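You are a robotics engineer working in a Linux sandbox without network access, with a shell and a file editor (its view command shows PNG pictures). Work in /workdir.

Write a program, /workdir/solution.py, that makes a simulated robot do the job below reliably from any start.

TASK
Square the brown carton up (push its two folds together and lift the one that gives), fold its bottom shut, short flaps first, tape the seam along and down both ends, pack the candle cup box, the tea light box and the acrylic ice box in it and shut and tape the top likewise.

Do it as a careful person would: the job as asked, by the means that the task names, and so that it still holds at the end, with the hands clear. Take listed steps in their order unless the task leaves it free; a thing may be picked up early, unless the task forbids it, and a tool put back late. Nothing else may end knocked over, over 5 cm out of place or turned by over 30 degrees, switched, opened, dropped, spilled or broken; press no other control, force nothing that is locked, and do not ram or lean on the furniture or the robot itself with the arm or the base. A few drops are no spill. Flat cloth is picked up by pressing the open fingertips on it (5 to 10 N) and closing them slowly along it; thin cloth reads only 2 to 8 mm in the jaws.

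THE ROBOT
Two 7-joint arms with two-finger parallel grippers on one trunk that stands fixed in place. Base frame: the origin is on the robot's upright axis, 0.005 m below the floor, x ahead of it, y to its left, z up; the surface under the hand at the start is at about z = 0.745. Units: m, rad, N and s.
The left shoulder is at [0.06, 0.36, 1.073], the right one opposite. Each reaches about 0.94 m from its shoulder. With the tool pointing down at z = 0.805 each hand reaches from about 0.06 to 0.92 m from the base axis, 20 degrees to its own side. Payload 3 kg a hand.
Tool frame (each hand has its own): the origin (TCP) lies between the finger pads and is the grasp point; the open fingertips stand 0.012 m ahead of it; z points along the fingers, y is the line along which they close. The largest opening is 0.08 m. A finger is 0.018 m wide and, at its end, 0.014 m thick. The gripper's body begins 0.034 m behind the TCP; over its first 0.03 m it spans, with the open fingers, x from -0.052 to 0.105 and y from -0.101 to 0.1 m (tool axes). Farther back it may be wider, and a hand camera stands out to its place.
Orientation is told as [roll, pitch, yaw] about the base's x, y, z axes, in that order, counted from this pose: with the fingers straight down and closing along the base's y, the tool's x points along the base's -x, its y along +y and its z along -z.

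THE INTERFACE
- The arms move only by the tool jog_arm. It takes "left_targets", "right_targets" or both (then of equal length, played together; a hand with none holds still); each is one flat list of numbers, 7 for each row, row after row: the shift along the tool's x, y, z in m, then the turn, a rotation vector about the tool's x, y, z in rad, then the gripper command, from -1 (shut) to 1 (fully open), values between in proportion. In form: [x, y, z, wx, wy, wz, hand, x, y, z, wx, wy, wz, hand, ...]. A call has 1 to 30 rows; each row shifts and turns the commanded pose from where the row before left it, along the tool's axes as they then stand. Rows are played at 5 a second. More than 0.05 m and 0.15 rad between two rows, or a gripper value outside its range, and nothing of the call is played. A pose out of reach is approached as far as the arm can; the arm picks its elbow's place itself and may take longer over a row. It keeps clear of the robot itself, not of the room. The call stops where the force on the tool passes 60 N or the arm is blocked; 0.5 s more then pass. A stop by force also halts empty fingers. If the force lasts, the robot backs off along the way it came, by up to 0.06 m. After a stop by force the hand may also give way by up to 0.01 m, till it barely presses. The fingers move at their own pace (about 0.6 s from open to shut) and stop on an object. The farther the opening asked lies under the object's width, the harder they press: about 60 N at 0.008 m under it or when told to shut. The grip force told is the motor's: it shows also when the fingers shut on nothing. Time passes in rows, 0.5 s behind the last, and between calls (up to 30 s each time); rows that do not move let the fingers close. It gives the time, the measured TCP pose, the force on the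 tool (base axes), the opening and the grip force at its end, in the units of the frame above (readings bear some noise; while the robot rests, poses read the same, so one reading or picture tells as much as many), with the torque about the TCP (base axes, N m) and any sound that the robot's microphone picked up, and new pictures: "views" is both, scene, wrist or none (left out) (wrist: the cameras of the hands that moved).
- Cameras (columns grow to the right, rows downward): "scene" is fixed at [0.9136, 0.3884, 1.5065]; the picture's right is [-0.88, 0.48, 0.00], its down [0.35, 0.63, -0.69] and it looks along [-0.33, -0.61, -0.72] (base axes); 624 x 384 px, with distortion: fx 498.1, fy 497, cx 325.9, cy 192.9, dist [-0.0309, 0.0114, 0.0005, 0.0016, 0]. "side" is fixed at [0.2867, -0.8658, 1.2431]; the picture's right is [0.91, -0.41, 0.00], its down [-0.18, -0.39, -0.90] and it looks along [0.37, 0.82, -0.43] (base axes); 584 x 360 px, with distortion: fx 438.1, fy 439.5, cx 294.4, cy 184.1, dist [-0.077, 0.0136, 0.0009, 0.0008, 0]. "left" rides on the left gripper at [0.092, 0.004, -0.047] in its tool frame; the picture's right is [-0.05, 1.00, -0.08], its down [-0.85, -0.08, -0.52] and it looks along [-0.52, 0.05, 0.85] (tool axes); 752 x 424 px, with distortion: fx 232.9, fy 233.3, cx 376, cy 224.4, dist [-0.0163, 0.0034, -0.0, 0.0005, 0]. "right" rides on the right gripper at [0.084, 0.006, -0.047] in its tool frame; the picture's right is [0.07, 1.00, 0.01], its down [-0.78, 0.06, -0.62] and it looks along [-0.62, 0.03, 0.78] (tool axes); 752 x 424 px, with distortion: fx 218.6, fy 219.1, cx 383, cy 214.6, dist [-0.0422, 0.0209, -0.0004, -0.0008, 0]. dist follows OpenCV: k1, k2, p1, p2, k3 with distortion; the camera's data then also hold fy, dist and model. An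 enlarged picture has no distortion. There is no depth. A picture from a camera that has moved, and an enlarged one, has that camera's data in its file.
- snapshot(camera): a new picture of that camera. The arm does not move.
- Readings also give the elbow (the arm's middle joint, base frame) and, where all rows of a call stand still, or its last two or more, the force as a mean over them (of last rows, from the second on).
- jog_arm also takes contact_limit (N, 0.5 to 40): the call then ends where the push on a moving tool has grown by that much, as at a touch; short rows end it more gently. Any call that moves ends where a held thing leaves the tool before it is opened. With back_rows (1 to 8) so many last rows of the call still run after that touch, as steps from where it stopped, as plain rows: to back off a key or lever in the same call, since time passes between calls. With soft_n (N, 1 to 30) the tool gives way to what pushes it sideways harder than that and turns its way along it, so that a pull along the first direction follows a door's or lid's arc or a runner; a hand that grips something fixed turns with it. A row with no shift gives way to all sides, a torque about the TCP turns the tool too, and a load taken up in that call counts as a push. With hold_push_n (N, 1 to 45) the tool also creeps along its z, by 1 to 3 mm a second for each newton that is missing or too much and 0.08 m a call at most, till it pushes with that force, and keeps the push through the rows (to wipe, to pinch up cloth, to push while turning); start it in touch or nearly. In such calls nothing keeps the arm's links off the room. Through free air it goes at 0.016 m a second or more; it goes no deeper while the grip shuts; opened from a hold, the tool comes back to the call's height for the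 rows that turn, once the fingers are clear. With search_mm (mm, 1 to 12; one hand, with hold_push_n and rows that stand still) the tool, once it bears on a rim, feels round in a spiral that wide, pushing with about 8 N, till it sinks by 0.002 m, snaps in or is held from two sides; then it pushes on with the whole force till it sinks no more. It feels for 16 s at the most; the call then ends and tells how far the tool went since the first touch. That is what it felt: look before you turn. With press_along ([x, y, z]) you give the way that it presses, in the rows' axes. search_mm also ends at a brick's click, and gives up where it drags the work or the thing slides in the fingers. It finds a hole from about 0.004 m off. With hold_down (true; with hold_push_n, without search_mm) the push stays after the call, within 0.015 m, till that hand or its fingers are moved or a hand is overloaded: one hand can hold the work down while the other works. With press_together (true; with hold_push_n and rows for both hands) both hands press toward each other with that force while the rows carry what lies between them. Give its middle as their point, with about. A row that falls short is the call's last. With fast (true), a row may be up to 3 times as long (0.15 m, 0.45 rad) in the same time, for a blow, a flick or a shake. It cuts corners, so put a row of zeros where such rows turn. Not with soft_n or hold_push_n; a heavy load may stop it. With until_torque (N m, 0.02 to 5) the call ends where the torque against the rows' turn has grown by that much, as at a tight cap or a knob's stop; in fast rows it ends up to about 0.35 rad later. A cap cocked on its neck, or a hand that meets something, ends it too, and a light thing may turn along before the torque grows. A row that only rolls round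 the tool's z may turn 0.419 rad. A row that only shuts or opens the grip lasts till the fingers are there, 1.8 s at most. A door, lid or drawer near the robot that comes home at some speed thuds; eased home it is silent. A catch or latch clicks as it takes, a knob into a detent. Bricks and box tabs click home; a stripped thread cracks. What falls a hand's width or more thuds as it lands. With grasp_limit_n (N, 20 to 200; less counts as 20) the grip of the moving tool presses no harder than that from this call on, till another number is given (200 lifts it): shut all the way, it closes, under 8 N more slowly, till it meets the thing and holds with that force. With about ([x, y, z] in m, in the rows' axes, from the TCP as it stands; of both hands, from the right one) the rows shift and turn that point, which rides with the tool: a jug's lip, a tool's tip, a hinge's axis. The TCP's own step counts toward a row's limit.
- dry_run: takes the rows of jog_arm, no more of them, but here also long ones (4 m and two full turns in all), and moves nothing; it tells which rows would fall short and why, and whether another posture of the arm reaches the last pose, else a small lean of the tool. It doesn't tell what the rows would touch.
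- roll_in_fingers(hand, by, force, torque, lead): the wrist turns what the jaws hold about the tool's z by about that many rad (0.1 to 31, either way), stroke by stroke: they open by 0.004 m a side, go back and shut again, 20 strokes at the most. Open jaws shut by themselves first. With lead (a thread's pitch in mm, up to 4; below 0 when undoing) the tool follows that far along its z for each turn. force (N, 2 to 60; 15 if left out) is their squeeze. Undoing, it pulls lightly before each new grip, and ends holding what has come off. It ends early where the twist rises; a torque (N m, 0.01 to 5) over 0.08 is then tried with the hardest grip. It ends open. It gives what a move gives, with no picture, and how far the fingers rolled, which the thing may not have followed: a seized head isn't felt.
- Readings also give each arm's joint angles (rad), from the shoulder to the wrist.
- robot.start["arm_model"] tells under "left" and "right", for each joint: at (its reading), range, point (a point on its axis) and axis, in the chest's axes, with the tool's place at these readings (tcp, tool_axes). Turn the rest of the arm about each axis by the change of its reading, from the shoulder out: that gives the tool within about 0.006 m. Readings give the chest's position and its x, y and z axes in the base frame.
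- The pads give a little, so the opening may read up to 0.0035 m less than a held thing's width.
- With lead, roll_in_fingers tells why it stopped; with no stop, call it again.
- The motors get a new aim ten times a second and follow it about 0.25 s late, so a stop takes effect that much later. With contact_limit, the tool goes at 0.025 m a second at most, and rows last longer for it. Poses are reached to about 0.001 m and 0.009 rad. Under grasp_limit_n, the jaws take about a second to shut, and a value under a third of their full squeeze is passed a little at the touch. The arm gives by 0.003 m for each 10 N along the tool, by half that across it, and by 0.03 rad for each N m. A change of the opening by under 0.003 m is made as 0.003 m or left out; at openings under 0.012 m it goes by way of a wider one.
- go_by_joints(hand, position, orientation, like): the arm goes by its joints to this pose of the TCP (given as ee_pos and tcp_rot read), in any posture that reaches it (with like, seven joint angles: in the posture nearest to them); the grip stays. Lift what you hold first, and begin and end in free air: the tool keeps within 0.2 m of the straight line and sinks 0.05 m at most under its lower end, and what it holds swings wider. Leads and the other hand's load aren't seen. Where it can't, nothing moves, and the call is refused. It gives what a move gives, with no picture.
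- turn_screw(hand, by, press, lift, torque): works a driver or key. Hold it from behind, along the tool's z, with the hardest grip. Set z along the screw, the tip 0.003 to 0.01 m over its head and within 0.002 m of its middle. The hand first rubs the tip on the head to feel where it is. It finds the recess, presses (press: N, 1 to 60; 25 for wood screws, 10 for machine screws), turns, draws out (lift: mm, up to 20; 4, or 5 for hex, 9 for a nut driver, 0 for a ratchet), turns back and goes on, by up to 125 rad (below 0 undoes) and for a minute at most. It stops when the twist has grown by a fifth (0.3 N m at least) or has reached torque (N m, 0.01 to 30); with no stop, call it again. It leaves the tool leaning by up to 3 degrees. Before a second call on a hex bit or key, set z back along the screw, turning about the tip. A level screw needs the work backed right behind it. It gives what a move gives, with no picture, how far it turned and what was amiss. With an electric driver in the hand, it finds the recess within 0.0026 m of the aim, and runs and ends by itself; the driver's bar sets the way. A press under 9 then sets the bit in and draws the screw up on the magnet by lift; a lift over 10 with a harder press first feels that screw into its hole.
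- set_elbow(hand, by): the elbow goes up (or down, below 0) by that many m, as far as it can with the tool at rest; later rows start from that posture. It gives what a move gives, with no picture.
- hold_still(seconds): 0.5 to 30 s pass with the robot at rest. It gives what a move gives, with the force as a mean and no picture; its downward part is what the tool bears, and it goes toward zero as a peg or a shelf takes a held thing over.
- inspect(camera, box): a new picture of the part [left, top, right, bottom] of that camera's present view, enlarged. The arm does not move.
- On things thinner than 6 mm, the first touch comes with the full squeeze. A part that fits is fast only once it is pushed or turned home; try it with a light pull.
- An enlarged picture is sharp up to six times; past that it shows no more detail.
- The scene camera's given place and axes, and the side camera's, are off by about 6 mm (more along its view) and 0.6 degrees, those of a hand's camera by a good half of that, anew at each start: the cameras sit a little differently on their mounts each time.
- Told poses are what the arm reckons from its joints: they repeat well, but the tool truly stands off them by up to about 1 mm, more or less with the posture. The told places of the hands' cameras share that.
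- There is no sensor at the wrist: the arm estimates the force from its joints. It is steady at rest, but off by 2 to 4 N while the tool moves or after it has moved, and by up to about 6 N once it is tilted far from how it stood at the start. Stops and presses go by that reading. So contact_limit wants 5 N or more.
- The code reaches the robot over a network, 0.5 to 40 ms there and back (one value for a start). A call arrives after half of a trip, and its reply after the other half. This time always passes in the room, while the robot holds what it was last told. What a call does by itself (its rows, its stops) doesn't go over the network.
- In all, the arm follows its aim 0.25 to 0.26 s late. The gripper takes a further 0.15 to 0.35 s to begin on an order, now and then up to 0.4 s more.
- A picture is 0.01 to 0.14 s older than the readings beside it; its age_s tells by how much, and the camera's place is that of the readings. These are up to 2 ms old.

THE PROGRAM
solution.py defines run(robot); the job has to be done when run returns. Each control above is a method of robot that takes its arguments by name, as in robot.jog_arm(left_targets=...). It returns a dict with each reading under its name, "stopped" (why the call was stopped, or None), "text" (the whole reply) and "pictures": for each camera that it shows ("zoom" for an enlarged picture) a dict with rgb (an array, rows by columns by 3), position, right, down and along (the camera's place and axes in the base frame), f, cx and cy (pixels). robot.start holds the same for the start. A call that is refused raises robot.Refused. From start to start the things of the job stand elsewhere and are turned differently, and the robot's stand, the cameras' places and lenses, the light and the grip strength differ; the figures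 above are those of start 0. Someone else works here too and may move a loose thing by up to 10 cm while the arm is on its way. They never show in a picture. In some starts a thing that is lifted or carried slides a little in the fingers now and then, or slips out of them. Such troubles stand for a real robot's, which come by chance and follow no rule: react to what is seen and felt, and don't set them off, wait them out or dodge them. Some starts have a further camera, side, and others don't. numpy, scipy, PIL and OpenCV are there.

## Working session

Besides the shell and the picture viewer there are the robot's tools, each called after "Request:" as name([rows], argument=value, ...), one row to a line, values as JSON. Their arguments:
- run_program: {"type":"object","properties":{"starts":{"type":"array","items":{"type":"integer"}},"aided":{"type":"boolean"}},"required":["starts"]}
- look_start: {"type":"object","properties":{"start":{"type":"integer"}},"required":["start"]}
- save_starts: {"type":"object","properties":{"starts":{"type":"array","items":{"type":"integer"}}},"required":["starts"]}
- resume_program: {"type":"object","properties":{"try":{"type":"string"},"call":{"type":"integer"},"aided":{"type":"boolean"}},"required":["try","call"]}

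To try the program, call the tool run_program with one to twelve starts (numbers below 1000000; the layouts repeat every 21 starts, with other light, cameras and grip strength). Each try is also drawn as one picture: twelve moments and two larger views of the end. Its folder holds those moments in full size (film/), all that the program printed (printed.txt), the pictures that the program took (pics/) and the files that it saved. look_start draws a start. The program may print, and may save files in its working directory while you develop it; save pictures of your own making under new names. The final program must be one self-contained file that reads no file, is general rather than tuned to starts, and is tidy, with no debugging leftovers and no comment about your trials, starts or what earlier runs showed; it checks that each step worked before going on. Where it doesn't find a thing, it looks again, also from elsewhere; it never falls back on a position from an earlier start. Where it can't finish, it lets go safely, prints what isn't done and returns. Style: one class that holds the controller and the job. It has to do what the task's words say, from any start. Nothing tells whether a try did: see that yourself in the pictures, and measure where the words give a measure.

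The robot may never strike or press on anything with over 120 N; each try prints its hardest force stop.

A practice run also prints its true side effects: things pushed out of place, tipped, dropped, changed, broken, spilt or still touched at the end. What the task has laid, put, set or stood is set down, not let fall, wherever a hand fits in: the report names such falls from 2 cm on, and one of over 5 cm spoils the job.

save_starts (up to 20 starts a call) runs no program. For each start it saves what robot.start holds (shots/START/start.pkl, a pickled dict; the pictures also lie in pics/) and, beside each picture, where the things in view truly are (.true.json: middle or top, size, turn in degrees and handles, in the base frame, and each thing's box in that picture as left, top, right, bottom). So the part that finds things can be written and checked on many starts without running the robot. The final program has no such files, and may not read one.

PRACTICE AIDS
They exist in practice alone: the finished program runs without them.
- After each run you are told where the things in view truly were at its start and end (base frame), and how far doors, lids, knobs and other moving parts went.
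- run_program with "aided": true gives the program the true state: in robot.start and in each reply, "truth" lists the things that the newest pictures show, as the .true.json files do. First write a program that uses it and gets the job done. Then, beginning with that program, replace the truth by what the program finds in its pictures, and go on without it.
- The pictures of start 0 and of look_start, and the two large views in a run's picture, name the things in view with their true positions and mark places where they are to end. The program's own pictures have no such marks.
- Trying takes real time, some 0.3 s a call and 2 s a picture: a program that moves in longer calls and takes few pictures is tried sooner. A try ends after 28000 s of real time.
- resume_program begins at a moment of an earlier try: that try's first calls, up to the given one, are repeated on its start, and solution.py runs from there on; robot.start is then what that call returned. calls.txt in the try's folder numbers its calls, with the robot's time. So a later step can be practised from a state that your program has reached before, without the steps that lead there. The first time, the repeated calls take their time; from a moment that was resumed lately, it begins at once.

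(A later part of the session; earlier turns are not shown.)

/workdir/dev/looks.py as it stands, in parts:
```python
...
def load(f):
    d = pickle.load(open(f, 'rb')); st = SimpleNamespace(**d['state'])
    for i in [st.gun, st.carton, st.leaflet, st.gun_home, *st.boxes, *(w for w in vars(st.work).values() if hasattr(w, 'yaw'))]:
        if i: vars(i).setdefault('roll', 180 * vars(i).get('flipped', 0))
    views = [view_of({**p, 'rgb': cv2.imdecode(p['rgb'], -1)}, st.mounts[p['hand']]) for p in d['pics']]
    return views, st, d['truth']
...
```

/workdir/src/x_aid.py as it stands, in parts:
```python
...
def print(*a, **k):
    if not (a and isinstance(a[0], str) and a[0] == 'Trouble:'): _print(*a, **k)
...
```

Request:
run_program(starts=[210,211,212,213,214,216,217,218,219,220,221,230])

```text
start 210: the program ran to its end; ended at 1335 s after 500 calls; force stops 0; side effects: none; picture: runs/149_start210/film.png
truly, at the start (base frame, m): brown carton middle [0.578, -0.151, 0.747], turned -114.0 degrees; candle cup box middle [0.765, 0.006, 0.766], turned -137.0 degrees; brown carton inside top [0.537, -0.133, 0.816], turned -114.0 degrees; tea light box middle [0.529, 0.085, 0.764], turned 107.0 degrees; acrylic ice box middle [0.43, 0.057, 0.765], turned -87.0 degrees; brown carton back wall middle [0.523, -0.275, 0.755], turned to 178.0 degrees (shut 90.0, open 0.0); brown carton right wall middle [0.512, -0.3, 0.749], turned to 2.0 degrees (shut 90.0, open 0.0); brown carton right top flap middle [0.587, -0.333, 0.749], turned to -0.0 degrees (shut 90.0, open 0.0); brown carton left bottom flap middle [0.514, -0.093, 0.753], turned to 0.0 degrees (shut 90.0, open 0.0); brown carton back top flap middle [0.601, -0.309, 0.755], turned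 to 0.0 degrees (shut 90.0, open 0.0); brown carton right bottom flap middle [0.438, -0.267, 0.749], turned to -0.0 degrees (shut 90.0, open 0.0); brown carton back bottom flap middle [0.446, -0.241, 0.755], turned to 0.0 degrees (shut 90.0, open 0.0); brown carton left wall middle [0.589, -0.126, 0.753], turned to 2.0 degrees (shut 90.0, open 0.0); red tape gun middle [0.661, -0.464, 0.774], turned 61.0 degrees; brown carton front bottom flap middle [0.5, -0.117, 0.747], turned to 0.0 degrees (shut 90.0, open 0.0); brown carton left top flap middle [0.663, -0.158, 0.753], turned to 0.0 degrees (shut 90.0, open 0.0)
truly, at the end (base frame, m): brown carton middle [0.565, -0.088, 0.797], turned -180.0 degrees; candle cup box middle [0.6, -0.018, 0.773], turned -86.0 degrees; brown carton inside top [0.564, -0.019, 0.753], turned -180.0 degrees; tea light box middle [0.524, -0.018, 0.771], turned -90.0 degrees; acrylic ice box middle [0.584, -0.02, 0.814], turned 90.0 degrees; red tape gun middle [0.659, -0.47, 0.774], turned 61.0 degrees
truly, parts that move: brown carton back wall turns from 90 (shut) to 0 (open) degrees: 178 at the start, 45.3 to 178 on the way, 92.9 at the end; brown carton right wall turns from 90 (shut) to 0 (open) degrees: 2 at the start, 2 to 134.7 on the way, 87.1 at the end; brown carton right top flap turns from 90 (shut) to 0 (open) degrees: -0 at the start, -55.9 to 90.1 on the way, 89.9 at the end; brown carton left bottom flap turns from 90 (shut) to 0 (open) degrees: 0 at the start, -26.3 to 118.8 on the way, 89.7 at the end; brown carton back top flap turns from 90 (shut) to 0 (open) degrees: 0 at the start, -54.4 to 90.3 on the way, 90.3 at the end; brown carton right bottom flap turns from 90 (shut) to 0 (open) degrees: -0 at the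 start, -23.2 to 116.7 on the way, 89.7 at the end; brown carton back bottom flap turns from 90 (shut) to 0 (open) degrees: 0 at the start, -24.7 to 90.3 on the way, 90 at the end; brown carton left wall turns from 90 (shut) to 0 (open) degrees: 2 at the start, 2 to 134.7 on the way, 87.1 at the end
Trouble: the acrylic ice box has been moved
The carton is packed, shut and taped.

start 211: the program ran to its end; ended at 1393 s after 520 calls; force stops 0; side effects: none; picture: runs/149_start211/film.png
truly, at the start (base frame, m): brown carton middle [0.579, -0.194, 0.749], turned -60.0 degrees; candle cup box middle [0.466, -0.067, 0.769], turned 30.0 degrees; brown carton inside top [0.54, -0.216, 0.819], turned -60.0 degrees; tea light box middle [0.59, 0.057, 0.767], turned 138.0 degrees; acrylic ice box middle [0.683, -0.036, 0.768], turned 132.0 degrees; brown carton back bottom flap middle [0.574, -0.353, 0.758], turned to 0.0 degrees (shut 90.0, open 0.0); brown carton front bottom flap middle [0.505, -0.237, 0.749], turned to 0.0 degrees (shut 90.0, open 0.0); brown carton left bottom flap middle [0.495, -0.211, 0.756], turned to 0.0 degrees (shut 90.0, open 0.0); brown carton right bottom flap middle [0.591, -0.375, 0.752], turned to -0.0 degrees (shut 90.0, open 0.0); brown carton back wall middle [0.647, -0.31, 0.758], turned to 178.0 degrees (shut 90.0, open 0.0); brown carton left wall middle [0.565, -0.17, 0.756], turned to 2.0 degrees (shut 90.0, open 0.0); brown carton right wall middle [0.661, -0.334, 0.752], turned to 2.0 degrees (shut 90.0, open 0.0); brown carton left top flap middle [0.635, -0.129, 0.756], turned to 0.0 degrees (shut 90.0, open 0.0); brown carton back top flap middle [0.72, -0.267, 0.758], turned to 0.0 degrees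 (shut 90.0, open 0.0); brown carton front top flap middle [0.652, -0.151, 0.749], turned to 0.0 degrees (shut 90.0, open 0.0); brown carton right top flap middle [0.731, -0.293, 0.752], turned to -0.0 degrees (shut 90.0, open 0.0)
truly, at the end (base frame, m): brown carton middle [0.582, -0.095, 0.8], turned -180.0 degrees; candle cup box middle [0.622, -0.026, 0.776], turned -90.0 degrees; brown carton inside top [0.581, -0.026, 0.755], turned -180.0 degrees; tea light box middle [0.537, -0.029, 0.774], turned -89.0 degrees; acrylic ice box middle [0.604, -0.028, 0.817], turned -90.0 degrees
truly, parts that move: brown carton back bottom flap turns from 90 (shut) to 0 (open) degrees: 0 at the start, -16.9 to 90.3 on the way, 90 at the end; brown carton front bottom flap turns from 90 (shut) to 0 (open) degrees: 0 at the start, -0.5 to 90.3 on the way, 90 at the end; brown carton left bottom flap turns from 90 (shut) to 0 (open) degrees: 0 at the start, -23.9 to 112.9 on the way, 89.7 at the end; brown carton right bottom flap turns from 90 (shut) to 0 (open) degrees: -0 at the start, -25.4 to 114.6 on the way, 89.7 at the end; brown carton back wall turns from 90 (shut) to 0 (open) degrees: 178 at the start, 45 to 178 on the way, 92 at the end; brown carton left wall turns from 90 (shut) to 0 (open) degrees: 2 at the start, 2 to 135 on the way, 88 at the end; brown carton right wall turns from 90 (shut) to 0 (open) degrees: 2 at the start, 2 to 135 on the way, 88 at the end; brown carton left top flap turns from 90 (shut) to 0 (open) degrees: 0 at the start, -54 to 92.3 on the way, 89.8 at the end
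Trouble: the acrylic ice box has been moved
The carton is packed, shut and taped.

start 212: the program ran to its end; ended at 1439 s after 545 calls; force stops 0; side effects: none; picture: runs/149_start212/film.png
truly, at the start (base frame, m): brown carton middle [0.657, -0.168, 0.742], turned -73.0 degrees; candle cup box middle [0.78, -0.039, 0.761], turned 122.0 degrees; brown carton inside top [0.614, -0.181, 0.811], turned -73.0 degrees; tea light box middle [0.46, -0.009, 0.759], turned 114.0 degrees; acrylic ice box middle [0.708, 0.13, 0.76], turned 111.0 degrees; brown carton back bottom flap middle [0.614, -0.322, 0.75], turned to 0.0 degrees (shut 90.0, open 0.0); brown carton right bottom flap middle [0.626, -0.347, 0.744], turned to -0.0 degrees (shut 90.0, open 0.0); brown carton back wall middle [0.696, -0.298, 0.75], turned to 178.0 degrees (shut 90.0, open 0.0); brown carton right wall middle [0.704, -0.324, 0.744], turned to 2.0 degrees (shut 90.0, open 0.0); brown carton front bottom flap middle [0.575, -0.193, 0.742], turned to 0.0 degrees (shut 90.0, open 0.0); brown carton left bottom flap middle [0.571, -0.165, 0.748], turned to 0.0 degrees (shut 90.0, open 0.0); brown carton left wall middle [0.649, -0.142, 0.748], turned to 2.0 degrees (shut 90.0, open 0.0); brown carton right top flap middle [0.781, -0.301, 0.744], turned to -0.0 degrees (shut 90.0, open 0.0); brown carton back top flap middle [0.777, -0.273, 0.75], turned to 0.0 degrees (shut 90.0, open 0.0); brown carton left top flap middle [0.727, -0.119, 0.748], turned to 0.0 degrees (shut 90.0, open 0.0); brown carton front top flap middle [0.738, -0.144, 0.742], turned to 0.0 degrees (shut 90.0, open 0.0)
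truly, at the end (base frame, m): brown carton middle [0.611, -0.09, 0.792], turned 180.0 degrees; candle cup box middle [0.647, -0.023, 0.768], turned 92.0 degrees; brown carton inside top [0.612, -0.021, 0.748], turned 180.0 degrees; tea light box middle [0.574, -0.025, 0.766], turned 90.0 degrees; acrylic ice box middle [0.637, -0.022, 0.809], turned -90.0 degrees
truly, parts that move: brown carton back bottom flap turns from 90 (shut) to 0 (open) degrees: 0 at the start, -29.1 to 90.3 on the way, 90 at the end; brown carton right bottom flap turns from 90 (shut) to 0 (open) degrees: -0 at the start, -23.4 to 115.2 on the way, 89.7 at the end; brown carton back wall turns from 90 (shut) to 0 (open) degrees: 178 at the start, 46.3 to 178 on the way, 92.9 at the end; brown carton right wall turns from 90 (shut) to 0 (open) degrees: 2 at the start, 2 to 133.7 on the way, 87.1 at the end; brown carton front bottom flap turns from 90 (shut) to 0 (open) degrees: 0 at the start, -0.1 to 90.4 on the way, 90 at the end; brown carton left bottom flap turns from 90 (shut) to 0 (open) degrees: 0 at the start, -26.3 to 117.2 on the way, 89.7 at the end; brown carton left wall turns from 90 (shut) to 0 (open) degrees: 2 at the start, 2 to 133.7 on the way, 87.1 at the end; brown carton right top flap turns from 90 (shut) to 0 (open) degrees: -0 at the start, -56 to 91.7 on the way, 89.9 at the end
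The carton is packed, shut and taped.

start 213: the program ran to its end; ended at 1364 s after 509 calls; force stops 0; side effects: none; picture: runs/149_start213/film.png
truly, at the start (base frame, m): brown carton middle [0.666, -0.001, 0.737], turned -74.0 degrees; candle cup box middle [0.448, 0.035, 0.756], turned -32.0 degrees; brown carton inside top [0.623, -0.014, 0.806], turned -74.0 degrees; tea light box middle [0.461, 0.11, 0.754], turned -38.0 degrees; acrylic ice box middle [0.575, 0.15, 0.755], turned -140.0 degrees; brown carton back bottom flap middle [0.622, -0.155, 0.746], turned to 0.0 degrees (shut 90.0, open 0.0); brown carton right bottom flap middle [0.634, -0.18, 0.739], turned to -0.0 degrees (shut 90.0, open 0.0); brown carton left bottom flap middle [0.58, 0.002, 0.743], turned to 0.0 degrees (shut 90.0, open 0.0); brown carton left wall middle [0.658, 0.025, 0.743], turned to 2.0 degrees (shut 90.0, open 0.0); brown carton back wall middle [0.704, -0.131, 0.746], turned to 178.0 degrees (shut 90.0, open 0.0); brown carton front bottom flap middle [0.584, -0.025, 0.737], turned to 0.0 degrees (shut 90.0, open 0.0); brown carton right wall middle [0.712, -0.157, 0.739], turned to 2.0 degrees (shut 90.0, open 0.0); brown carton left top flap middle [0.736, 0.048, 0.743], turned to 0.0 degrees (shut 90.0, open 0.0); brown carton back top flap middle [0.785, -0.106, 0.746], turned to 0.0 degrees (shut 90.0, open 0.0); brown carton right top flap middle [0.79, -0.134, 0.739], turned to -0.0 degrees (shut 90.0, open 0.0); brown carton front top flap middle [0.747, 0.023, 0.737], turned to 0.0 degrees (shut 90.0, open 0.0)
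truly, at the end (base frame, m): brown carton middle [0.563, -0.084, 0.788], turned -179.0 degrees; candle cup box middle [0.602, -0.017, 0.763], turned 91.0 degrees; brown carton inside top [0.562, -0.014, 0.743], turned -179.0 degrees; tea light box middle [0.517, -0.019, 0.761], turned 89.0 degrees; acrylic ice box middle [0.585, -0.022, 0.804], turned -89.0 degrees; door lever middle [0.745, 0.785, 1.016], turned to -0.0 degrees (shut 0.0, open 40.0)
truly, parts that move: brown carton back bottom flap turns from 90 (shut) to 0 (open) degrees: 0 at the start, -31.4 to 90.3 on the way, 90 at the end; brown carton right bottom flap turns from 90 (shut) to 0 (open) degrees: -0 at the start, -25.5 to 114.2 on the way, 89.7 at the end; brown carton left bottom flap turns from 90 (shut) to 0 (open) degrees: 0 at the start, -24.8 to 116 on the way, 89.7 at the end; brown carton left wall turns from 90 (shut) to 0 (open) degrees: 2 at the start, 2 to 133.9 on the way, 88.3 at the end; brown carton back wall turns from 90 (shut) to 0 (open) degrees: 178 at the start, 46.1 to 178 on the way, 91.7 at the end; brown carton front bottom flap turns from 90 (shut) to 0 (open) degrees: 0 at the start, -0.9 to 90.4 on the way, 90 at the end; brown carton right wall turns from 90 (shut) to 0 (open) degrees: 2 at the start, 2 to 133.9 on the way, 88.3 at the end; brown carton left top flap turns from 90 (shut) to 0 (open) degrees: 0 at the start, -54.1 to 91.7 on the way, 90 at the end
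The carton is packed, shut and taped.

start 214: the program ran to its end; ended at 1485 s after 564 calls; force stops 0; side effects: none; picture: runs/149_start214/film.png
truly, at the start (base frame, m): brown carton middle [0.67, -0.178, 0.747], turned -64.0 degrees; candle cup box middle [0.432, 0.028, 0.766], turned 99.0 degrees; brown carton inside top [0.63, -0.197, 0.816], turned -64.0 degrees; tea light box middle [0.557, 0.047, 0.764], turned -57.0 degrees; acrylic ice box middle [0.694, 0.132, 0.765], turned -83.0 degrees; brown carton left bottom flap middle [0.585, -0.189, 0.753], turned to 0.0 degrees (shut 90.0, open 0.0); brown carton front bottom flap middle [0.594, -0.215, 0.747], turned to 0.0 degrees (shut 90.0, open 0.0); brown carton back bottom flap middle [0.653, -0.336, 0.755], turned to 0.0 degrees (shut 90.0, open 0.0); brown carton left wall middle [0.658, -0.153, 0.753], turned to 2.0 degrees (shut 90.0, open 0.0); brown carton left top flap middle [0.731, -0.117, 0.753], turned to 0.0 degrees (shut 90.0, open 0.0); brown carton right bottom flap middle [0.669, -0.359, 0.749], turned to -0.0 degrees (shut 90.0, open 0.0); brown carton front top flap middle [0.747, -0.14, 0.747], turned to 0.0 degrees (shut 90.0, open 0.0); brown carton back wall middle [0.73, -0.299, 0.755], turned to 178.0 degrees (shut 90.0, open 0.0); brown carton right wall middle [0.742, -0.324, 0.749], turned to 2.0 degrees (shut 90.0, open 0.0)
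truly, at the end (base frame, m): brown carton middle [0.564, -0.093, 0.797], turned -179.0 degrees; candle cup box middle [0.599, -0.023, 0.773], turned 92.0 degrees; brown carton inside top [0.562, -0.024, 0.753], turned -179.0 degrees; tea light box middle [0.523, -0.023, 0.771], turned 91.0 degrees; acrylic ice box middle [0.584, -0.022, 0.814], turned 91.0 degrees
truly, parts that move: brown carton left bottom flap turns from 90 (shut) to 0 (open) degrees: 0 at the start, -23.1 to 116.9 on the way, 89.7 at the end; brown carton front bottom flap turns from 90 (shut) to 0 (open) degrees: 0 at the start, -0.6 to 90.4 on the way, 90 at the end; brown carton back bottom flap turns from 90 (shut) to 0 (open) degrees: 0 at the start, -19.6 to 90.3 on the way, 90 at the end; brown carton left wall turns from 90 (shut) to 0 (open) degrees: 2 at the start, 2 to 135 on the way, 88.5 at the end; brown carton left top flap turns from 90 (shut) to 0 (open) degrees: 0 at the start, -54.4 to 92.2 on the way, 89.9 at the end; brown carton right bottom flap turns from 90 (shut) to 0 (open) degrees: -0 at the start, -26.2 to 114.8 on the way, 89.7 at the end; brown carton front top flap turns from 90 (shut) to 0 (open) degrees: 0 at the start, -54.5 to 90.3 on the way, 90 at the end; brown carton back wall turns from 90 (shut) to 0 (open) degrees: 178 at the start, 45 to 178 on the way, 91.5 at the end
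Trouble: stopped in row 17 (right hand): the held thing left the tool; the commanded pose is now the measured one
The carton is packed, shut and taped.

start 216: the program ran to its end; ended at 1446 s after 542 calls; force stops 0; side effects: none; picture: runs/149_start216/film.png
truly, at the start (base frame, m): brown carton middle [0.605, -0.138, 0.734], turned -36.0 degrees; candle cup box middle [0.533, 0.09, 0.753], turned 37.0 degrees; brown carton inside top [0.579, -0.174, 0.803], turned -36.0 degrees; tea light box middle [0.478, -0.012, 0.751], turned 136.0 degrees; acrylic ice box middle [0.624, 0.16, 0.752], turned 144.0 degrees; brown carton back bottom flap middle [0.664, -0.286, 0.743], turned to 0.0 degrees (shut 90.0, open 0.0); brown carton front bottom flap middle [0.555, -0.206, 0.734], turned to 0.0 degrees (shut 90.0, open 0.0); brown carton left bottom flap middle [0.535, -0.187, 0.741], turned to 0.0 degrees (shut 90.0, open 0.0); brown carton right bottom flap middle [0.689, -0.299, 0.737], turned to -0.0 degrees (shut 90.0, open 0.0); brown carton back wall middle [0.714, -0.217, 0.743], turned to 178.0 degrees (shut 90.0, open 0.0); brown carton left wall middle [0.583, -0.121, 0.741], turned to 2.0 degrees (shut 90.0, open 0.0); brown carton back top flap middle [0.765, -0.148, 0.743], turned to 0.0 degrees (shut 90.0, open 0.0); brown carton left top flap middle [0.631, -0.056, 0.741], turned to 0.0 degrees (shut 90.0, open 0.0); brown carton front top flap middle [0.655, -0.069, 0.734], turned to 0.0 degrees (shut 90.0, open 0.0); leaflet middle [0.9, 0.114, 0.865], turned -67.0 degrees; red tape gun middle [0.919, -0.402, 0.761], turned 85.0 degrees
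truly, at the end (base frame, m): brown carton middle [0.561, -0.088, 0.785], turned -180.0 degrees; candle cup box middle [0.6, -0.022, 0.761], turned -90.0 degrees; brown carton inside top [0.561, -0.018, 0.74], turned -180.0 degrees; tea light box middle [0.519, -0.023, 0.759], turned 90.0 degrees; acrylic ice box middle [0.585, -0.025, 0.801], turned 91.0 degrees; door lever middle [0.778, 0.694, 1.013], turned to -0.0 degrees (shut 0.0, open 40.0); door middle [0.614, 0.932, 0.992], turned to 0.0 degrees (shut 0.0, open 100.0)
truly, parts that move: brown carton back bottom flap turns from 90 (shut) to 0 (open) degrees: 0 at the start, -25.1 to 90.3 on the way, 90 at the end; brown carton front bottom flap turns from 90 (shut) to 0 (open) degrees: 0 at the start, -0.1 to 90.4 on the way, 90 at the end; brown carton left bottom flap turns from 90 (shut) to 0 (open) degrees: 0 at the start, -25.7 to 113.4 on the way, 89.7 at the end; brown carton right bottom flap turns from 90 (shut) to 0 (open) degrees: -0 at the start, -23.7 to 116.1 on the way, 89.7 at the end; brown carton back wall turns from 90 (shut) to 0 (open) degrees: 178 at the start, 45 to 178 on the way, 90.8 at the end; brown carton left wall turns from 90 (shut) to 0 (open) degrees: 2 at the start, 2 to 135 on the way, 89.2 at the end; brown carton back top flap turns from 90 (shut) to 0 (open) degrees: 0 at the start, -53.5 to 90.3 on the way, 90.3 at the end; brown carton left top flap turns from 90 (shut) to 0 (open) degrees: 0 at the start, -54.2 to 92.2 on the way, 90 at the end
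Trouble: the tape gun does not go down
The carton is packed, shut and taped.

start 217: the program ran to its end; ended at 1487 s after 565 calls; force stops 0; side effects: none; picture: runs/149_start217/film.png
truly, at the start (base frame, m): brown carton middle [0.714, -0.282, 0.748], turned -66.0 degrees; candle cup box middle [0.505, -0.096, 0.767], turned 165.0 degrees; brown carton inside top [0.673, -0.299, 0.817], turned -66.0 degrees; tea light box middle [0.653, -0.095, 0.765], turned -59.0 degrees; acrylic ice box middle [0.788, -0.052, 0.766], turned 101.0 degrees; brown carton front bottom flap middle [0.636, -0.316, 0.748], turned to 0.0 degrees (shut 90.0, open 0.0); brown carton left bottom flap middle [0.628, -0.289, 0.754], turned to 0.0 degrees (shut 90.0, open 0.0); brown carton back bottom flap middle [0.689, -0.439, 0.757], turned to 0.0 degrees (shut 90.0, open 0.0); brown carton right bottom flap middle [0.704, -0.463, 0.751], turned to -0.0 degrees (shut 90.0, open 0.0); brown carton left wall middle [0.703, -0.256, 0.754], turned to 2.0 degrees (shut 90.0, open 0.0); brown carton back wall middle [0.767, -0.405, 0.757], turned to 178.0 degrees (shut 90.0, open 0.0); brown carton right wall middle [0.779, -0.431, 0.751], turned to 2.0 degrees (shut 90.0, open 0.0); brown carton left top flap middle [0.777, -0.224, 0.754], turned to 0.0 degrees (shut 90.0, open 0.0); brown carton front top flap middle [0.792, -0.248, 0.748], turned to 0.0 degrees (shut 90.0, open 0.0); brown carton back top flap middle [0.845, -0.371, 0.757], turned to 0.0 degrees (shut 90.0, open 0.0); brown carton right top flap middle [0.853, -0.398, 0.751], turned to -0.0 degrees (shut 90.0, open 0.0)
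truly, at the end (base frame, m): brown carton middle [0.63, -0.198, 0.799], turned -179.0 degrees; candle cup box middle [0.668, -0.133, 0.774], turned 92.0 degrees; brown carton inside top [0.629, -0.129, 0.754], turned -179.0 degrees; tea light box middle [0.586, -0.132, 0.772], turned -89.0 degrees; acrylic ice box middle [0.652, -0.129, 0.815], turned -90.0 degrees
truly, parts that move: brown carton front bottom flap turns from 90 (shut) to 0 (open) degrees: 0 at the start, -0.6 to 90.4 on the way, 90 at the end; brown carton left bottom flap turns from 90 (shut) to 0 (open) degrees: 0 at the start, -26.7 to 112 on the way, 89.7 at the end; brown carton back bottom flap turns from 90 (shut) to 0 (open) degrees: 0 at the start, -33.3 to 90.3 on the way, 90 at the end; brown carton right bottom flap turns from 90 (shut) to 0 (open) degrees: -0 at the start, -23.2 to 118.2 on the way, 89.7 at the end; brown carton left wall turns from 90 (shut) to 0 (open) degrees: 2 at the start, 2 to 134.5 on the way, 89.3 at the end; brown carton back wall turns from 90 (shut) to 0 (open) degrees: 178 at the start, 45.5 to 178 on the way, 90.7 at the end; brown carton right wall turns from 90 (shut) to 0 (open) degrees: 2 at the start, 2 to 134.5 on the way, 89.3 at the end; brown carton left top flap turns from 90 (shut) to 0 (open) degrees: 0 at the start, -54.6 to 89.9 on the way, 89.9 at the end
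Trouble: stopped in row 4 (right hand): the held thing left the tool; the commanded pose is now the measured one
The carton is packed, shut and taped.

start 218: the program ran to its end; ended at 1487 s after 555 calls; force stops 0; side effects: none; picture: runs/149_start218/film.png
truly, at the start (base frame, m): brown carton middle [0.636, -0.215, 0.737], turned -44.0 degrees; candle cup box middle [0.482, -0.029, 0.756], turned -85.0 degrees; brown carton inside top [0.605, -0.247, 0.806], turned -44.0 degrees; tea light box middle [0.668, 0.028, 0.754], turned 157.0 degrees; acrylic ice box middle [0.658, 0.187, 0.755], turned -68.0 degrees; brown carton left bottom flap middle [0.56, -0.254, 0.743], turned to 0.0 degrees (shut 90.0, open 0.0); brown carton front bottom flap middle [0.577, -0.276, 0.737], turned to 0.0 degrees (shut 90.0, open 0.0); brown carton left wall middle [0.616, -0.196, 0.743], turned to 2.0 degrees (shut 90.0, open 0.0); brown carton left top flap middle [0.673, -0.137, 0.743], turned to 0.0 degrees (shut 90.0, open 0.0); brown carton back bottom flap middle [0.674, -0.37, 0.745], turned to 0.0 degrees (shut 90.0, open 0.0); brown carton front top flap middle [0.695, -0.154, 0.737], turned to 0.0 degrees (shut 90.0, open 0.0); brown carton right bottom flap middle [0.697, -0.386, 0.739], turned to -0.0 degrees (shut 90.0, open 0.0); brown carton back wall middle [0.733, -0.309, 0.745], turned to 178.0 degrees (shut 90.0, open 0.0); brown carton right wall middle [0.753, -0.328, 0.739], turned to 2.0 degrees (shut 90.0, open 0.0); leaflet middle [0.952, 0.088, 0.867], turned -39.0 degrees
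truly, at the end (base frame, m): brown carton middle [0.532, -0.068, 0.787], turned -179.0 degrees; candle cup box middle [0.567, -0.005, 0.763], turned -90.0 degrees; brown carton inside top [0.531, 0.001, 0.743], turned -179.0 degrees; tea light box middle [0.489, -0.004, 0.761], turned -90.0 degrees; acrylic ice box middle [0.555, -0.008, 0.804], turned -89.0 degrees; door lever middle [0.725, 0.751, 1.015], turned to -0.0 degrees (shut 0.0, open 40.0); door middle [0.523, 0.957, 0.994], turned to 0.0 degrees (shut 0.0, open 100.0)
truly, parts that move: brown carton left bottom flap turns from 90 (shut) to 0 (open) degrees: 0 at the start, -26.4 to 114.6 on the way, 89.7 at the end; brown carton front bottom flap turns from 90 (shut) to 0 (open) degrees: 0 at the start, -0.5 to 90.4 on the way, 90 at the end; brown carton left wall turns from 90 (shut) to 0 (open) degrees: 2 at the start, 2 to 135 on the way, 89.3 at the end; brown carton left top flap turns from 90 (shut) to 0 (open) degrees: 0 at the start, -54.3 to 94.7 on the way, 89.9 at the end; brown carton back bottom flap turns from 90 (shut) to 0 (open) degrees: 0 at the start, -16.8 to 90.3 on the way, 90 at the end; brown carton front top flap turns from 90 (shut) to 0 (open) degrees: 0 at the start, -54.1 to 90.1 on the way, 90 at the end; brown carton right bottom flap turns from 90 (shut) to 0 (open) degrees: -0 at the start, -23.1 to 116.9 on the way, 89.7 at the end; brown carton back wall turns from 90 (shut) to 0 (open) degrees: 178 at the start, 45 to 178 on the way, 90.7 at the end
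The carton is packed, shut and taped.

start 219: the program ran to its end; ended at 1402 s after 518 calls; force stops 0; side effects: none; picture: runs/149_start219/film.png
truly, at the start (base frame, m): brown carton middle [0.708, -0.217, 0.737], turned -78.0 degrees; candle cup box middle [0.46, -0.111, 0.756], turned 132.0 degrees; brown carton inside top [0.665, -0.226, 0.806], turned -78.0 degrees; tea light box middle [0.517, -0.03, 0.754], turned -67.0 degrees; acrylic ice box middle [0.641, 0.012, 0.755], turned -65.0 degrees; brown carton back bottom flap middle [0.652, -0.366, 0.745], turned to 0.0 degrees (shut 90.0, open 0.0); brown carton right bottom flap middle [0.661, -0.392, 0.739], turned to -0.0 degrees (shut 90.0, open 0.0); brown carton back wall middle [0.735, -0.349, 0.745], turned to 178.0 degrees (shut 90.0, open 0.0); brown carton front bottom flap middle [0.625, -0.234, 0.737], turned to 0.0 degrees (shut 90.0, open 0.0); brown carton right wall middle [0.741, -0.376, 0.739], turned to 2.0 degrees (shut 90.0, open 0.0); brown carton left bottom flap middle [0.623, -0.206, 0.743], turned to 0.0 degrees (shut 90.0, open 0.0); brown carton left wall middle [0.703, -0.19, 0.743], turned to 2.0 degrees (shut 90.0, open 0.0); brown carton back top flap middle [0.819, -0.332, 0.745], turned to 0.0 degrees (shut 90.0, open 0.0); brown carton right top flap middle [0.82, -0.36, 0.739], turned to -0.0 degrees (shut 90.0, open 0.0); leaflet middle [0.935, 0.012, 0.868], turned -41.0 degrees; brown carton front top flap middle [0.792, -0.2, 0.737], turned to 0.0 degrees (shut 90.0, open 0.0)
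truly, at the end (base frame, m): brown carton middle [0.557, -0.195, 0.787], turned -170.0 degrees; candle cup box middle [0.586, -0.122, 0.763], turned -80.0 degrees; brown carton inside top [0.545, -0.126, 0.743], turned -170.0 degrees; tea light box middle [0.506, -0.136, 0.761], turned 99.0 degrees; acrylic ice box middle [0.57, -0.13, 0.804], turned 101.0 degrees; door lever middle [0.885, 0.616, 1.016], turned to -0.0 degrees (shut 0.0, open 40.0)
truly, parts that move: brown carton back bottom flap turns from 90 (shut) to 0 (open) degrees: 0 at the start, -31.4 to 90.3 on the way, 90 at the end; brown carton right bottom flap turns from 90 (shut) to 0 (open) degrees: -0 at the start, -24.6 to 113.3 on the way, 89.7 at the end; brown carton back wall turns from 90 (shut) to 0 (open) degrees: 178 at the start, 45 to 178 on the way, 91.1 at the end; brown carton front bottom flap turns from 90 (shut) to 0 (open) degrees: 0 at the start, -0.3 to 90.4 on the way, 90 at the end; brown carton right wall turns from 90 (shut) to 0 (open) degrees: 2 at the start, 2 to 135 on the way, 88.9 at the end; brown carton left bottom flap turns from 90 (shut) to 0 (open) degrees: 0 at the start, -24.8 to 118.1 on the way, 89.7 at the end; brown carton left wall turns from 90 (shut) to 0 (open) degrees: 2 at the start, 2 to 135 on the way, 88.9 at the end; brown carton back top flap turns from 90 (shut) to 0 (open) degrees: 0 at the start, -54 to 90.2 on the way, 90.2 at the end
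The carton is packed, shut and taped.

start 220: the program ran to its end; ended at 1408 s after 525 calls; force stops 0; side effects: none; picture: runs/149_start220/film.png
truly, at the start (base frame, m): brown carton middle [0.656, 0.088, 0.733], turned 64.0 degrees; candle cup box middle [0.524, 0.375, 0.752], turned -117.0 degrees; brown carton inside top [0.696, 0.068, 0.802], turned 64.0 degrees; tea light box middle [0.417, 0.244, 0.75], turned -151.0 degrees; acrylic ice box middle [0.386, 0.137, 0.751], turned -33.0 degrees; brown carton back top flap middle [0.639, 0.247, 0.742], turned to 0.0 degrees (shut 90.0, open 0.0); brown carton left bottom flap middle [0.717, 0.027, 0.739], turned to 0.0 degrees (shut 90.0, open 0.0); brown carton back wall middle [0.716, 0.209, 0.742], turned to 178.0 degrees (shut 90.0, open 0.0); brown carton left wall middle [0.644, 0.063, 0.739], turned to 2.0 degrees (shut 90.0, open 0.0); brown carton front top flap middle [0.58, 0.125, 0.733], turned to 0.0 degrees (shut 90.0, open 0.0); brown carton front bottom flap middle [0.733, 0.05, 0.733], turned to 0.0 degrees (shut 90.0, open 0.0); brown carton left top flap middle [0.571, 0.099, 0.739], turned to 0.0 degrees (shut 90.0, open 0.0); red tape gun middle [0.919, -0.004, 0.76], turned 67.0 degrees; brown carton right bottom flap middle [0.801, 0.198, 0.735], turned to -0.0 degrees (shut 90.0, open 0.0); brown carton back bottom flap middle [0.792, 0.172, 0.742], turned to 0.0 degrees (shut 90.0, open 0.0); leaflet middle [0.924, 0.389, 0.864], turned -19.0 degrees
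truly, at the end (base frame, m): brown carton middle [0.483, 0.226, 0.784], turned 11.0 degrees; candle cup box middle [0.535, 0.163, 0.759], turned 103.0 degrees; brown carton inside top [0.496, 0.158, 0.739], turned 11.0 degrees; tea light box middle [0.46, 0.149, 0.757], turned 101.0 degrees; acrylic ice box middle [0.523, 0.163, 0.8], turned -79.0 degrees; brown carton front top flap middle [0.49, 0.192, 0.834], turned to 90.4 degrees (shut 90.0, open 0.0); brown carton right top flap middle [0.558, 0.17, 0.83], turned to 90.0 degrees (shut 90.0, open 0.0); brown carton left top flap middle [0.436, 0.146, 0.83], turned to 90.0 degrees (shut 90.0, open 0.0); door lever middle [0.469, 0.965, 1.012], turned to -0.0 degrees (shut 0.0, open 40.0)
truly, parts that move: brown carton back top flap turns from 90 (shut) to 0 (open) degrees: 0 at the start, -54.2 to 90.3 on the way, 90.3 at the end; brown carton left bottom flap turns from 90 (shut) to 0 (open) degrees: 0 at the start, -25.3 to 116.6 on the way, 89.7 at the end; brown carton back wall turns from 90 (shut) to 0 (open) degrees: 178 at the start, 45 to 178 on the way, 90.4 at the end; brown carton left wall turns from 90 (shut) to 0 (open) degrees: 2 at the start, 2 to 135 on the way, 89.6 at the end; brown carton front top flap turns from 90 (shut) to 0 (open) degrees: 0 at the start, -54 to 90.4 on the way, 90.4 at the end; brown carton front bottom flap turns from 90 (shut) to 0 (open) degrees: 0 at the start, -2.9 to 90.4 on the way, 90 at the end; brown carton left top flap turns from 90 (shut) to 0 (open) degrees: 0 at the start, -54.7 to 90 on the way, 90 at the end; brown carton right bottom flap turns from 90 (shut) to 0 (open) degrees: -0 at the start, -24.7 to 119.1 on the way, 89.7 at the end
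The carton is packed, shut and taped.

start 221: the program ran to its end; ended at 1309 s after 496 calls; force stops 0; side effects: none; picture: runs/149_start221/film.png
truly, at the start (base frame, m): brown carton middle [0.671, -0.113, 0.742], turned -52.0 degrees; candle cup box middle [0.545, 0.049, 0.761], turned 116.0 degrees; brown carton inside top [0.636, -0.141, 0.811], turned -52.0 degrees; tea light box middle [0.427, 0.02, 0.759], turned -131.0 degrees; acrylic ice box middle [0.681, 0.115, 0.76], turned -74.0 degrees; brown carton left bottom flap middle [0.591, -0.142, 0.748], turned to 0.0 degrees (shut 90.0, open 0.0); brown carton front bottom flap middle [0.605, -0.166, 0.742], turned to 0.0 degrees (shut 90.0, open 0.0); brown carton back bottom flap middle [0.689, -0.272, 0.751], turned to 0.0 degrees (shut 90.0, open 0.0); brown carton left wall middle [0.654, -0.092, 0.748], turned to 2.0 degrees (shut 90.0, open 0.0); brown carton back wall middle [0.755, -0.219, 0.751], turned to 178.0 degrees (shut 90.0, open 0.0); brown carton left top flap middle [0.718, -0.041, 0.748], turned to 0.0 degrees (shut 90.0, open 0.0); brown carton right wall middle [0.773, -0.241, 0.744], turned to 2.0 degrees (shut 90.0, open 0.0); brown carton front top flap middle [0.738, -0.061, 0.742], turned to 0.0 degrees (shut 90.0, open 0.0); brown carton back top flap middle [0.822, -0.166, 0.751], turned to 0.0 degrees (shut 90.0, open 0.0); leaflet middle [0.976, 0.159, 0.873], turned -50.0 degrees
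truly, at the end (base frame, m): brown carton middle [0.562, -0.088, 0.793], turned -180.0 degrees; candle cup box middle [0.599, -0.027, 0.768], turned -87.0 degrees; brown carton inside top [0.562, -0.019, 0.748], turned -180.0 degrees; tea light box middle [0.526, -0.024, 0.766], turned -87.0 degrees; acrylic ice box middle [0.587, -0.028, 0.809], turned -87.0 degrees; door lever middle [0.803, 0.75, 1.021], turned to -0.0 degrees (shut 0.0, open 40.0)
truly, parts that move: brown carton left bottom flap turns from 90 (shut) to 0 (open) degrees: 0 at the start, -25.5 to 114.9 on the way, 89.7 at the end; brown carton front bottom flap turns from 90 (shut) to 0 (open) degrees: 0 at the start, -0.3 to 90.4 on the way, 90 at the end; brown carton back bottom flap turns from 90 (shut) to 0 (open) degrees: 0 at the start, -23.8 to 90.3 on the way, 90 at the end; brown carton left wall turns from 90 (shut) to 0 (open) degrees: 2 at the start, 2 to 135 on the way, 88.7 at the end; brown carton back wall turns from 90 (shut) to 0 (open) degrees: 178 at the start, 45 to 178 on the way, 91.3 at the end; brown carton left top flap turns from 90 (shut) to 0 (open) degrees: 0 at the start, -54.2 to 91.5 on the way, 89.8 at the end; brown carton right wall turns from 90 (shut) to 0 (open) degrees: 2 at the start, 2 to 135 on the way, 88.7 at the end; brown carton front top flap turns from 90 (shut) to 0 (open) degrees: 0 at the start, -54.1 to 90 on the way, 90 at the end
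The carton is packed, shut and taped.

start 230: the program ran to its end; ended at 1423 s after 529 calls; force stops 0; side effects: none; picture: runs/149_start230/film.png
truly, at the start (base frame, m): brown carton middle [0.649, -0.271, 0.749], turned -33.0 degrees; candle cup box middle [0.785, -0.097, 0.768], turned 63.0 degrees; brown carton inside top [0.625, -0.309, 0.818], turned -33.0 degrees; tea light box middle [0.602, 0.026, 0.766], turned -42.0 degrees; acrylic ice box middle [0.423, -0.028, 0.767], turned 81.0 degrees; brown carton left top flap middle [0.671, -0.188, 0.755], turned to 0.0 degrees (shut 90.0, open 0.0); brown carton front top flap middle [0.696, -0.2, 0.749], turned to 0.0 degrees (shut 90.0, open 0.0); brown carton left bottom flap middle [0.582, -0.324, 0.755], turned to 0.0 degrees (shut 90.0, open 0.0); brown carton front bottom flap middle [0.603, -0.343, 0.749], turned to 0.0 degrees (shut 90.0, open 0.0); brown carton left wall middle [0.626, -0.256, 0.755], turned to 2.0 degrees (shut 90.0, open 0.0); brown carton back bottom flap middle [0.715, -0.417, 0.758], turned to 0.0 degrees (shut 90.0, open 0.0); brown carton right bottom flap middle [0.741, -0.428, 0.751], turned to -0.0 degrees (shut 90.0, open 0.0); brown carton back wall middle [0.762, -0.345, 0.758], turned to 178.0 degrees (shut 90.0, open 0.0)
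truly, at the end (base frame, m): brown carton middle [0.58, -0.101, 0.8], turned -180.0 degrees; candle cup box middle [0.619, -0.029, 0.775], turned 90.0 degrees; brown carton inside top [0.58, -0.032, 0.755], turned -180.0 degrees; tea light box middle [0.539, -0.032, 0.773], turned 91.0 degrees; acrylic ice box middle [0.602, -0.028, 0.816], turned -88.0 degrees
truly, parts that move: brown carton left top flap turns from 90 (shut) to 0 (open) degrees: 0 at the start, -53.8 to 90.2 on the way, 89.8 at the end; brown carton front top flap turns from 90 (shut) to 0 (open) degrees: 0 at the start, -53.8 to 90 on the way, 90 at the end; brown carton left bottom flap turns from 90 (shut) to 0 (open) degrees: 0 at the start, -23.6 to 114.9 on the way, 89.7 at the end; brown carton front bottom flap turns from 90 (shut) to 0 (open) degrees: 0 at the start, -0.3 to 90.4 on the way, 90 at the end; brown carton left wall turns from 90 (shut) to 0 (open) degrees: 2 at the start, 2 to 134.5 on the way, 89.4 at the end; brown carton back bottom flap turns from 90 (shut) to 0 (open) degrees: 0 at the start, -35.3 to 90.3 on the way, 90 at the end; brown carton right bottom flap turns from 90 (shut) to 0 (open) degrees: -0 at the start, -24.7 to 115.2 on the way, 89.7 at the end; brown carton back wall turns from 90 (shut) to 0 (open) degrees: 178 at the start, 45.5 to 178 on the way, 90.6 at the end
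Trouble: stopped in row 4 (right hand): the held thing left the tool; the commanded pose is now the measured one
The carton is packed, shut and taped.
```

```bash
cd /workdir && ls dev | tr '\n' ' '; ls runs/149_start210/pics | grep png | tail -22 | tr '\n' ' '; cat runs/149_start210/pics/$(ls runs/149_start210/pics | grep json | tail -1) | head -c 600; echo; for f in runs/13[68]_*/log.txt; do grep -B1 "taped:" $f | grep -o "ang [0-9.]*" | tr '\n' ' '; echo -n '| '; done
```

```text
audit.py cover.py dead.py e1.py e10.py e11.py e12.py e13.py e14.py e15.py e16.py e17.py e18.py e19.py e2.py e20.py e3.py e4.py e5.py e6.py e7.py e8.py e9.py ends.py final.sh full.py g1.py guns.py ikt.py jumps.py kin.py lay.py lg.sh lib.py looks.py lowway.py mk.sh near.py ov.py p1.py p2.py p3.py p4.py p5.py raw.py retry.py s1.py s2.py same.py scan.py scan2.py scan3.py smoke.py sub.py sum.sh sv.py t.py t1.py t2.py t3.py t4.py t5.py t6.py t7.py t8.py t_209.py t_a.py t_both.py t_drag.py t_drag2.py t_far.py t_feel.py t_flip.py t_near.py t_one.py t_post.py t_press.py t_tape.py t_tip.py t_tow.py v1.py v2.py v3.py v4.py v5.py v6.py vb.py vf.py vf2.py vt.py where.py 426_right.png 428_left.png 428_right.png 445_left.png 445_right.png 448_left.png 460_left.png 460_right.png 462_left.png 462_right.png 472_left.png 472_right.png 475_right.png 480_right.png 487_left.png 490_left.png 539_right.png 546_left.png 546_right.png 549_right.png 551_right.png 553_right.png {"position": [0.3638, -0.517, 1.1014], "right": [0.0731, 0.997, 0.0236], "down": [0.7099, -0.0686, 0.7009], "along": [0.7005, -0.0345, -0.7129], "f": 294.2, "cx": 356.8, "cy": 217.3, "fy": 294.4, "dist": [-0.0335, -0.0054, 0.0002, -0.0014, 0], "model": "radial", "age_s": 0.041}
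ang 89.8 ang 90.4 | ang 89.8 ang 90.8 | ang 88.5 ang 91.5 | ang 88.1 ang 92.7 | ang 89.1 ang 91.4 | ang 87.3 ang 93.3 | | ang 90.3 ang 90.8 | ang 88.8 ang 92.0 | ang 88.1 ang 92.2 | ang 89.2 ang 91.1 | ang 90.1 ang 90.6 | | ang 88.8 ang 92.5 | ang 89.9 ang 90.1 | ang 89.9 ang 90.6 | ang 90.0 ang 90.5 | ang 89.4 ang 90.5 | ang 88.4 ang 92.2 | ang 89.6 ang 90.5 | | ang 89.1 ang 91.3 | ang 91.1 ang 89.8 | ang 89.6 ang 90.5 | 
```

```bash
cd /workdir && cat dev/ends.py; cat > tmp/tp.py <<'E'
import glob, json, numpy as np, cv2, sys
rows = []
for d in sorted(glob.glob('runs/%s_*' % sys.argv[1])):
    P = [(f, json.load(open(f))) for f in sorted(glob.glob(d + '/pics/*.json')) if 'left' in f or 'right' in f]
    out = []
    for (f, a), (g, b) in zip(P, P[1:]):
        pa, pb = np.array(a['position']), np.array(b['position'])
        if f[-9:] == g[-9:] and abs(pa[2] - pb[2]) < 0.006 and np.dot(a['right'], b['right']) < -0.93 and 0.3 < np.linalg.norm(pa - pb) < 0.42:
            for h, c in ((f, a), (g, b)):
                im = cv2.imread(h[:-4] + 'png'); m = (pa + pb) / 2 - [0, 0, 0.17]; m += (np.array(c['position']) - m) * [0.25, 0.25, 0]
                v = m - c['position']; z = v @ c['along']; u, w = c['cx'] + c['f'] * (v @ c['right']) / z, c['cy'] + c['f'] * (v @ c['down']) / z; r = 0.115 / z * c['f']
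                t = cv2.resize(cv2.getRectSubPix(im, (int(2 * r), int(2 * r)), (u, w)), (220, 220), interpolation=cv2.INTER_CUBIC)
                if c['down'][2] > 0: t = np.ascontiguousarray(t[::-1, ::-1])
                cv2.putText(t, d[-3:], (2, 14), 0, 0.5, (0, 0, 255), 1); out.append(t)
    print(d, len(out)); rows.append(np.hstack((out + [np.zeros((220, 220, 3), np.uint8)] * 4)[:4]))
if len(rows) % 2: rows.append(rows[0] * 0)
cv2.imwrite('tmp/a.png', np.vstack([np.hstack(rows[i:i + 2]) for i in range(0, len(rows), 2)]))
E
python3 tmp/tp.py 149
```

```text
def run(robot):
    s = begin(robot); s.skip = 0
    c = s.true_state(); m = c.middle
    zoom(s, 'scene', m + X * 0.09, 0.08)
    zoom(s, 'side', m - X * 0.09, 0.08)
    s.home('left')
    s.travel({'right': (m + np.array([-0.2, -0.06, 0.12]), lean(-X, 10), OPEN)})
    zoom(s, 'right', m - X * 0.098, 0.08)
    s.travel({'right': (m + np.array([-0.105, -0.2, 0.06]), lean(-Y, 40), OPEN)})
    zoom(s, 'right', m - X * 0.098, 0.08)
    s.travel({'right': (m + np.array([0.105, -0.2, 0.06]), lean(-Y, 40), OPEN)})
    zoom(s, 'right', m + X * 0.098, 0.08)
runs/149_start210 4
runs/149_start211 4
runs/149_start212 4
runs/149_start213 4
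runs/149_start214 4
runs/149_start216 4
runs/149_start217 4
runs/149_start218 4
runs/149_start219 4
runs/149_start220 4
runs/149_start221 4
runs/149_start230 4
```

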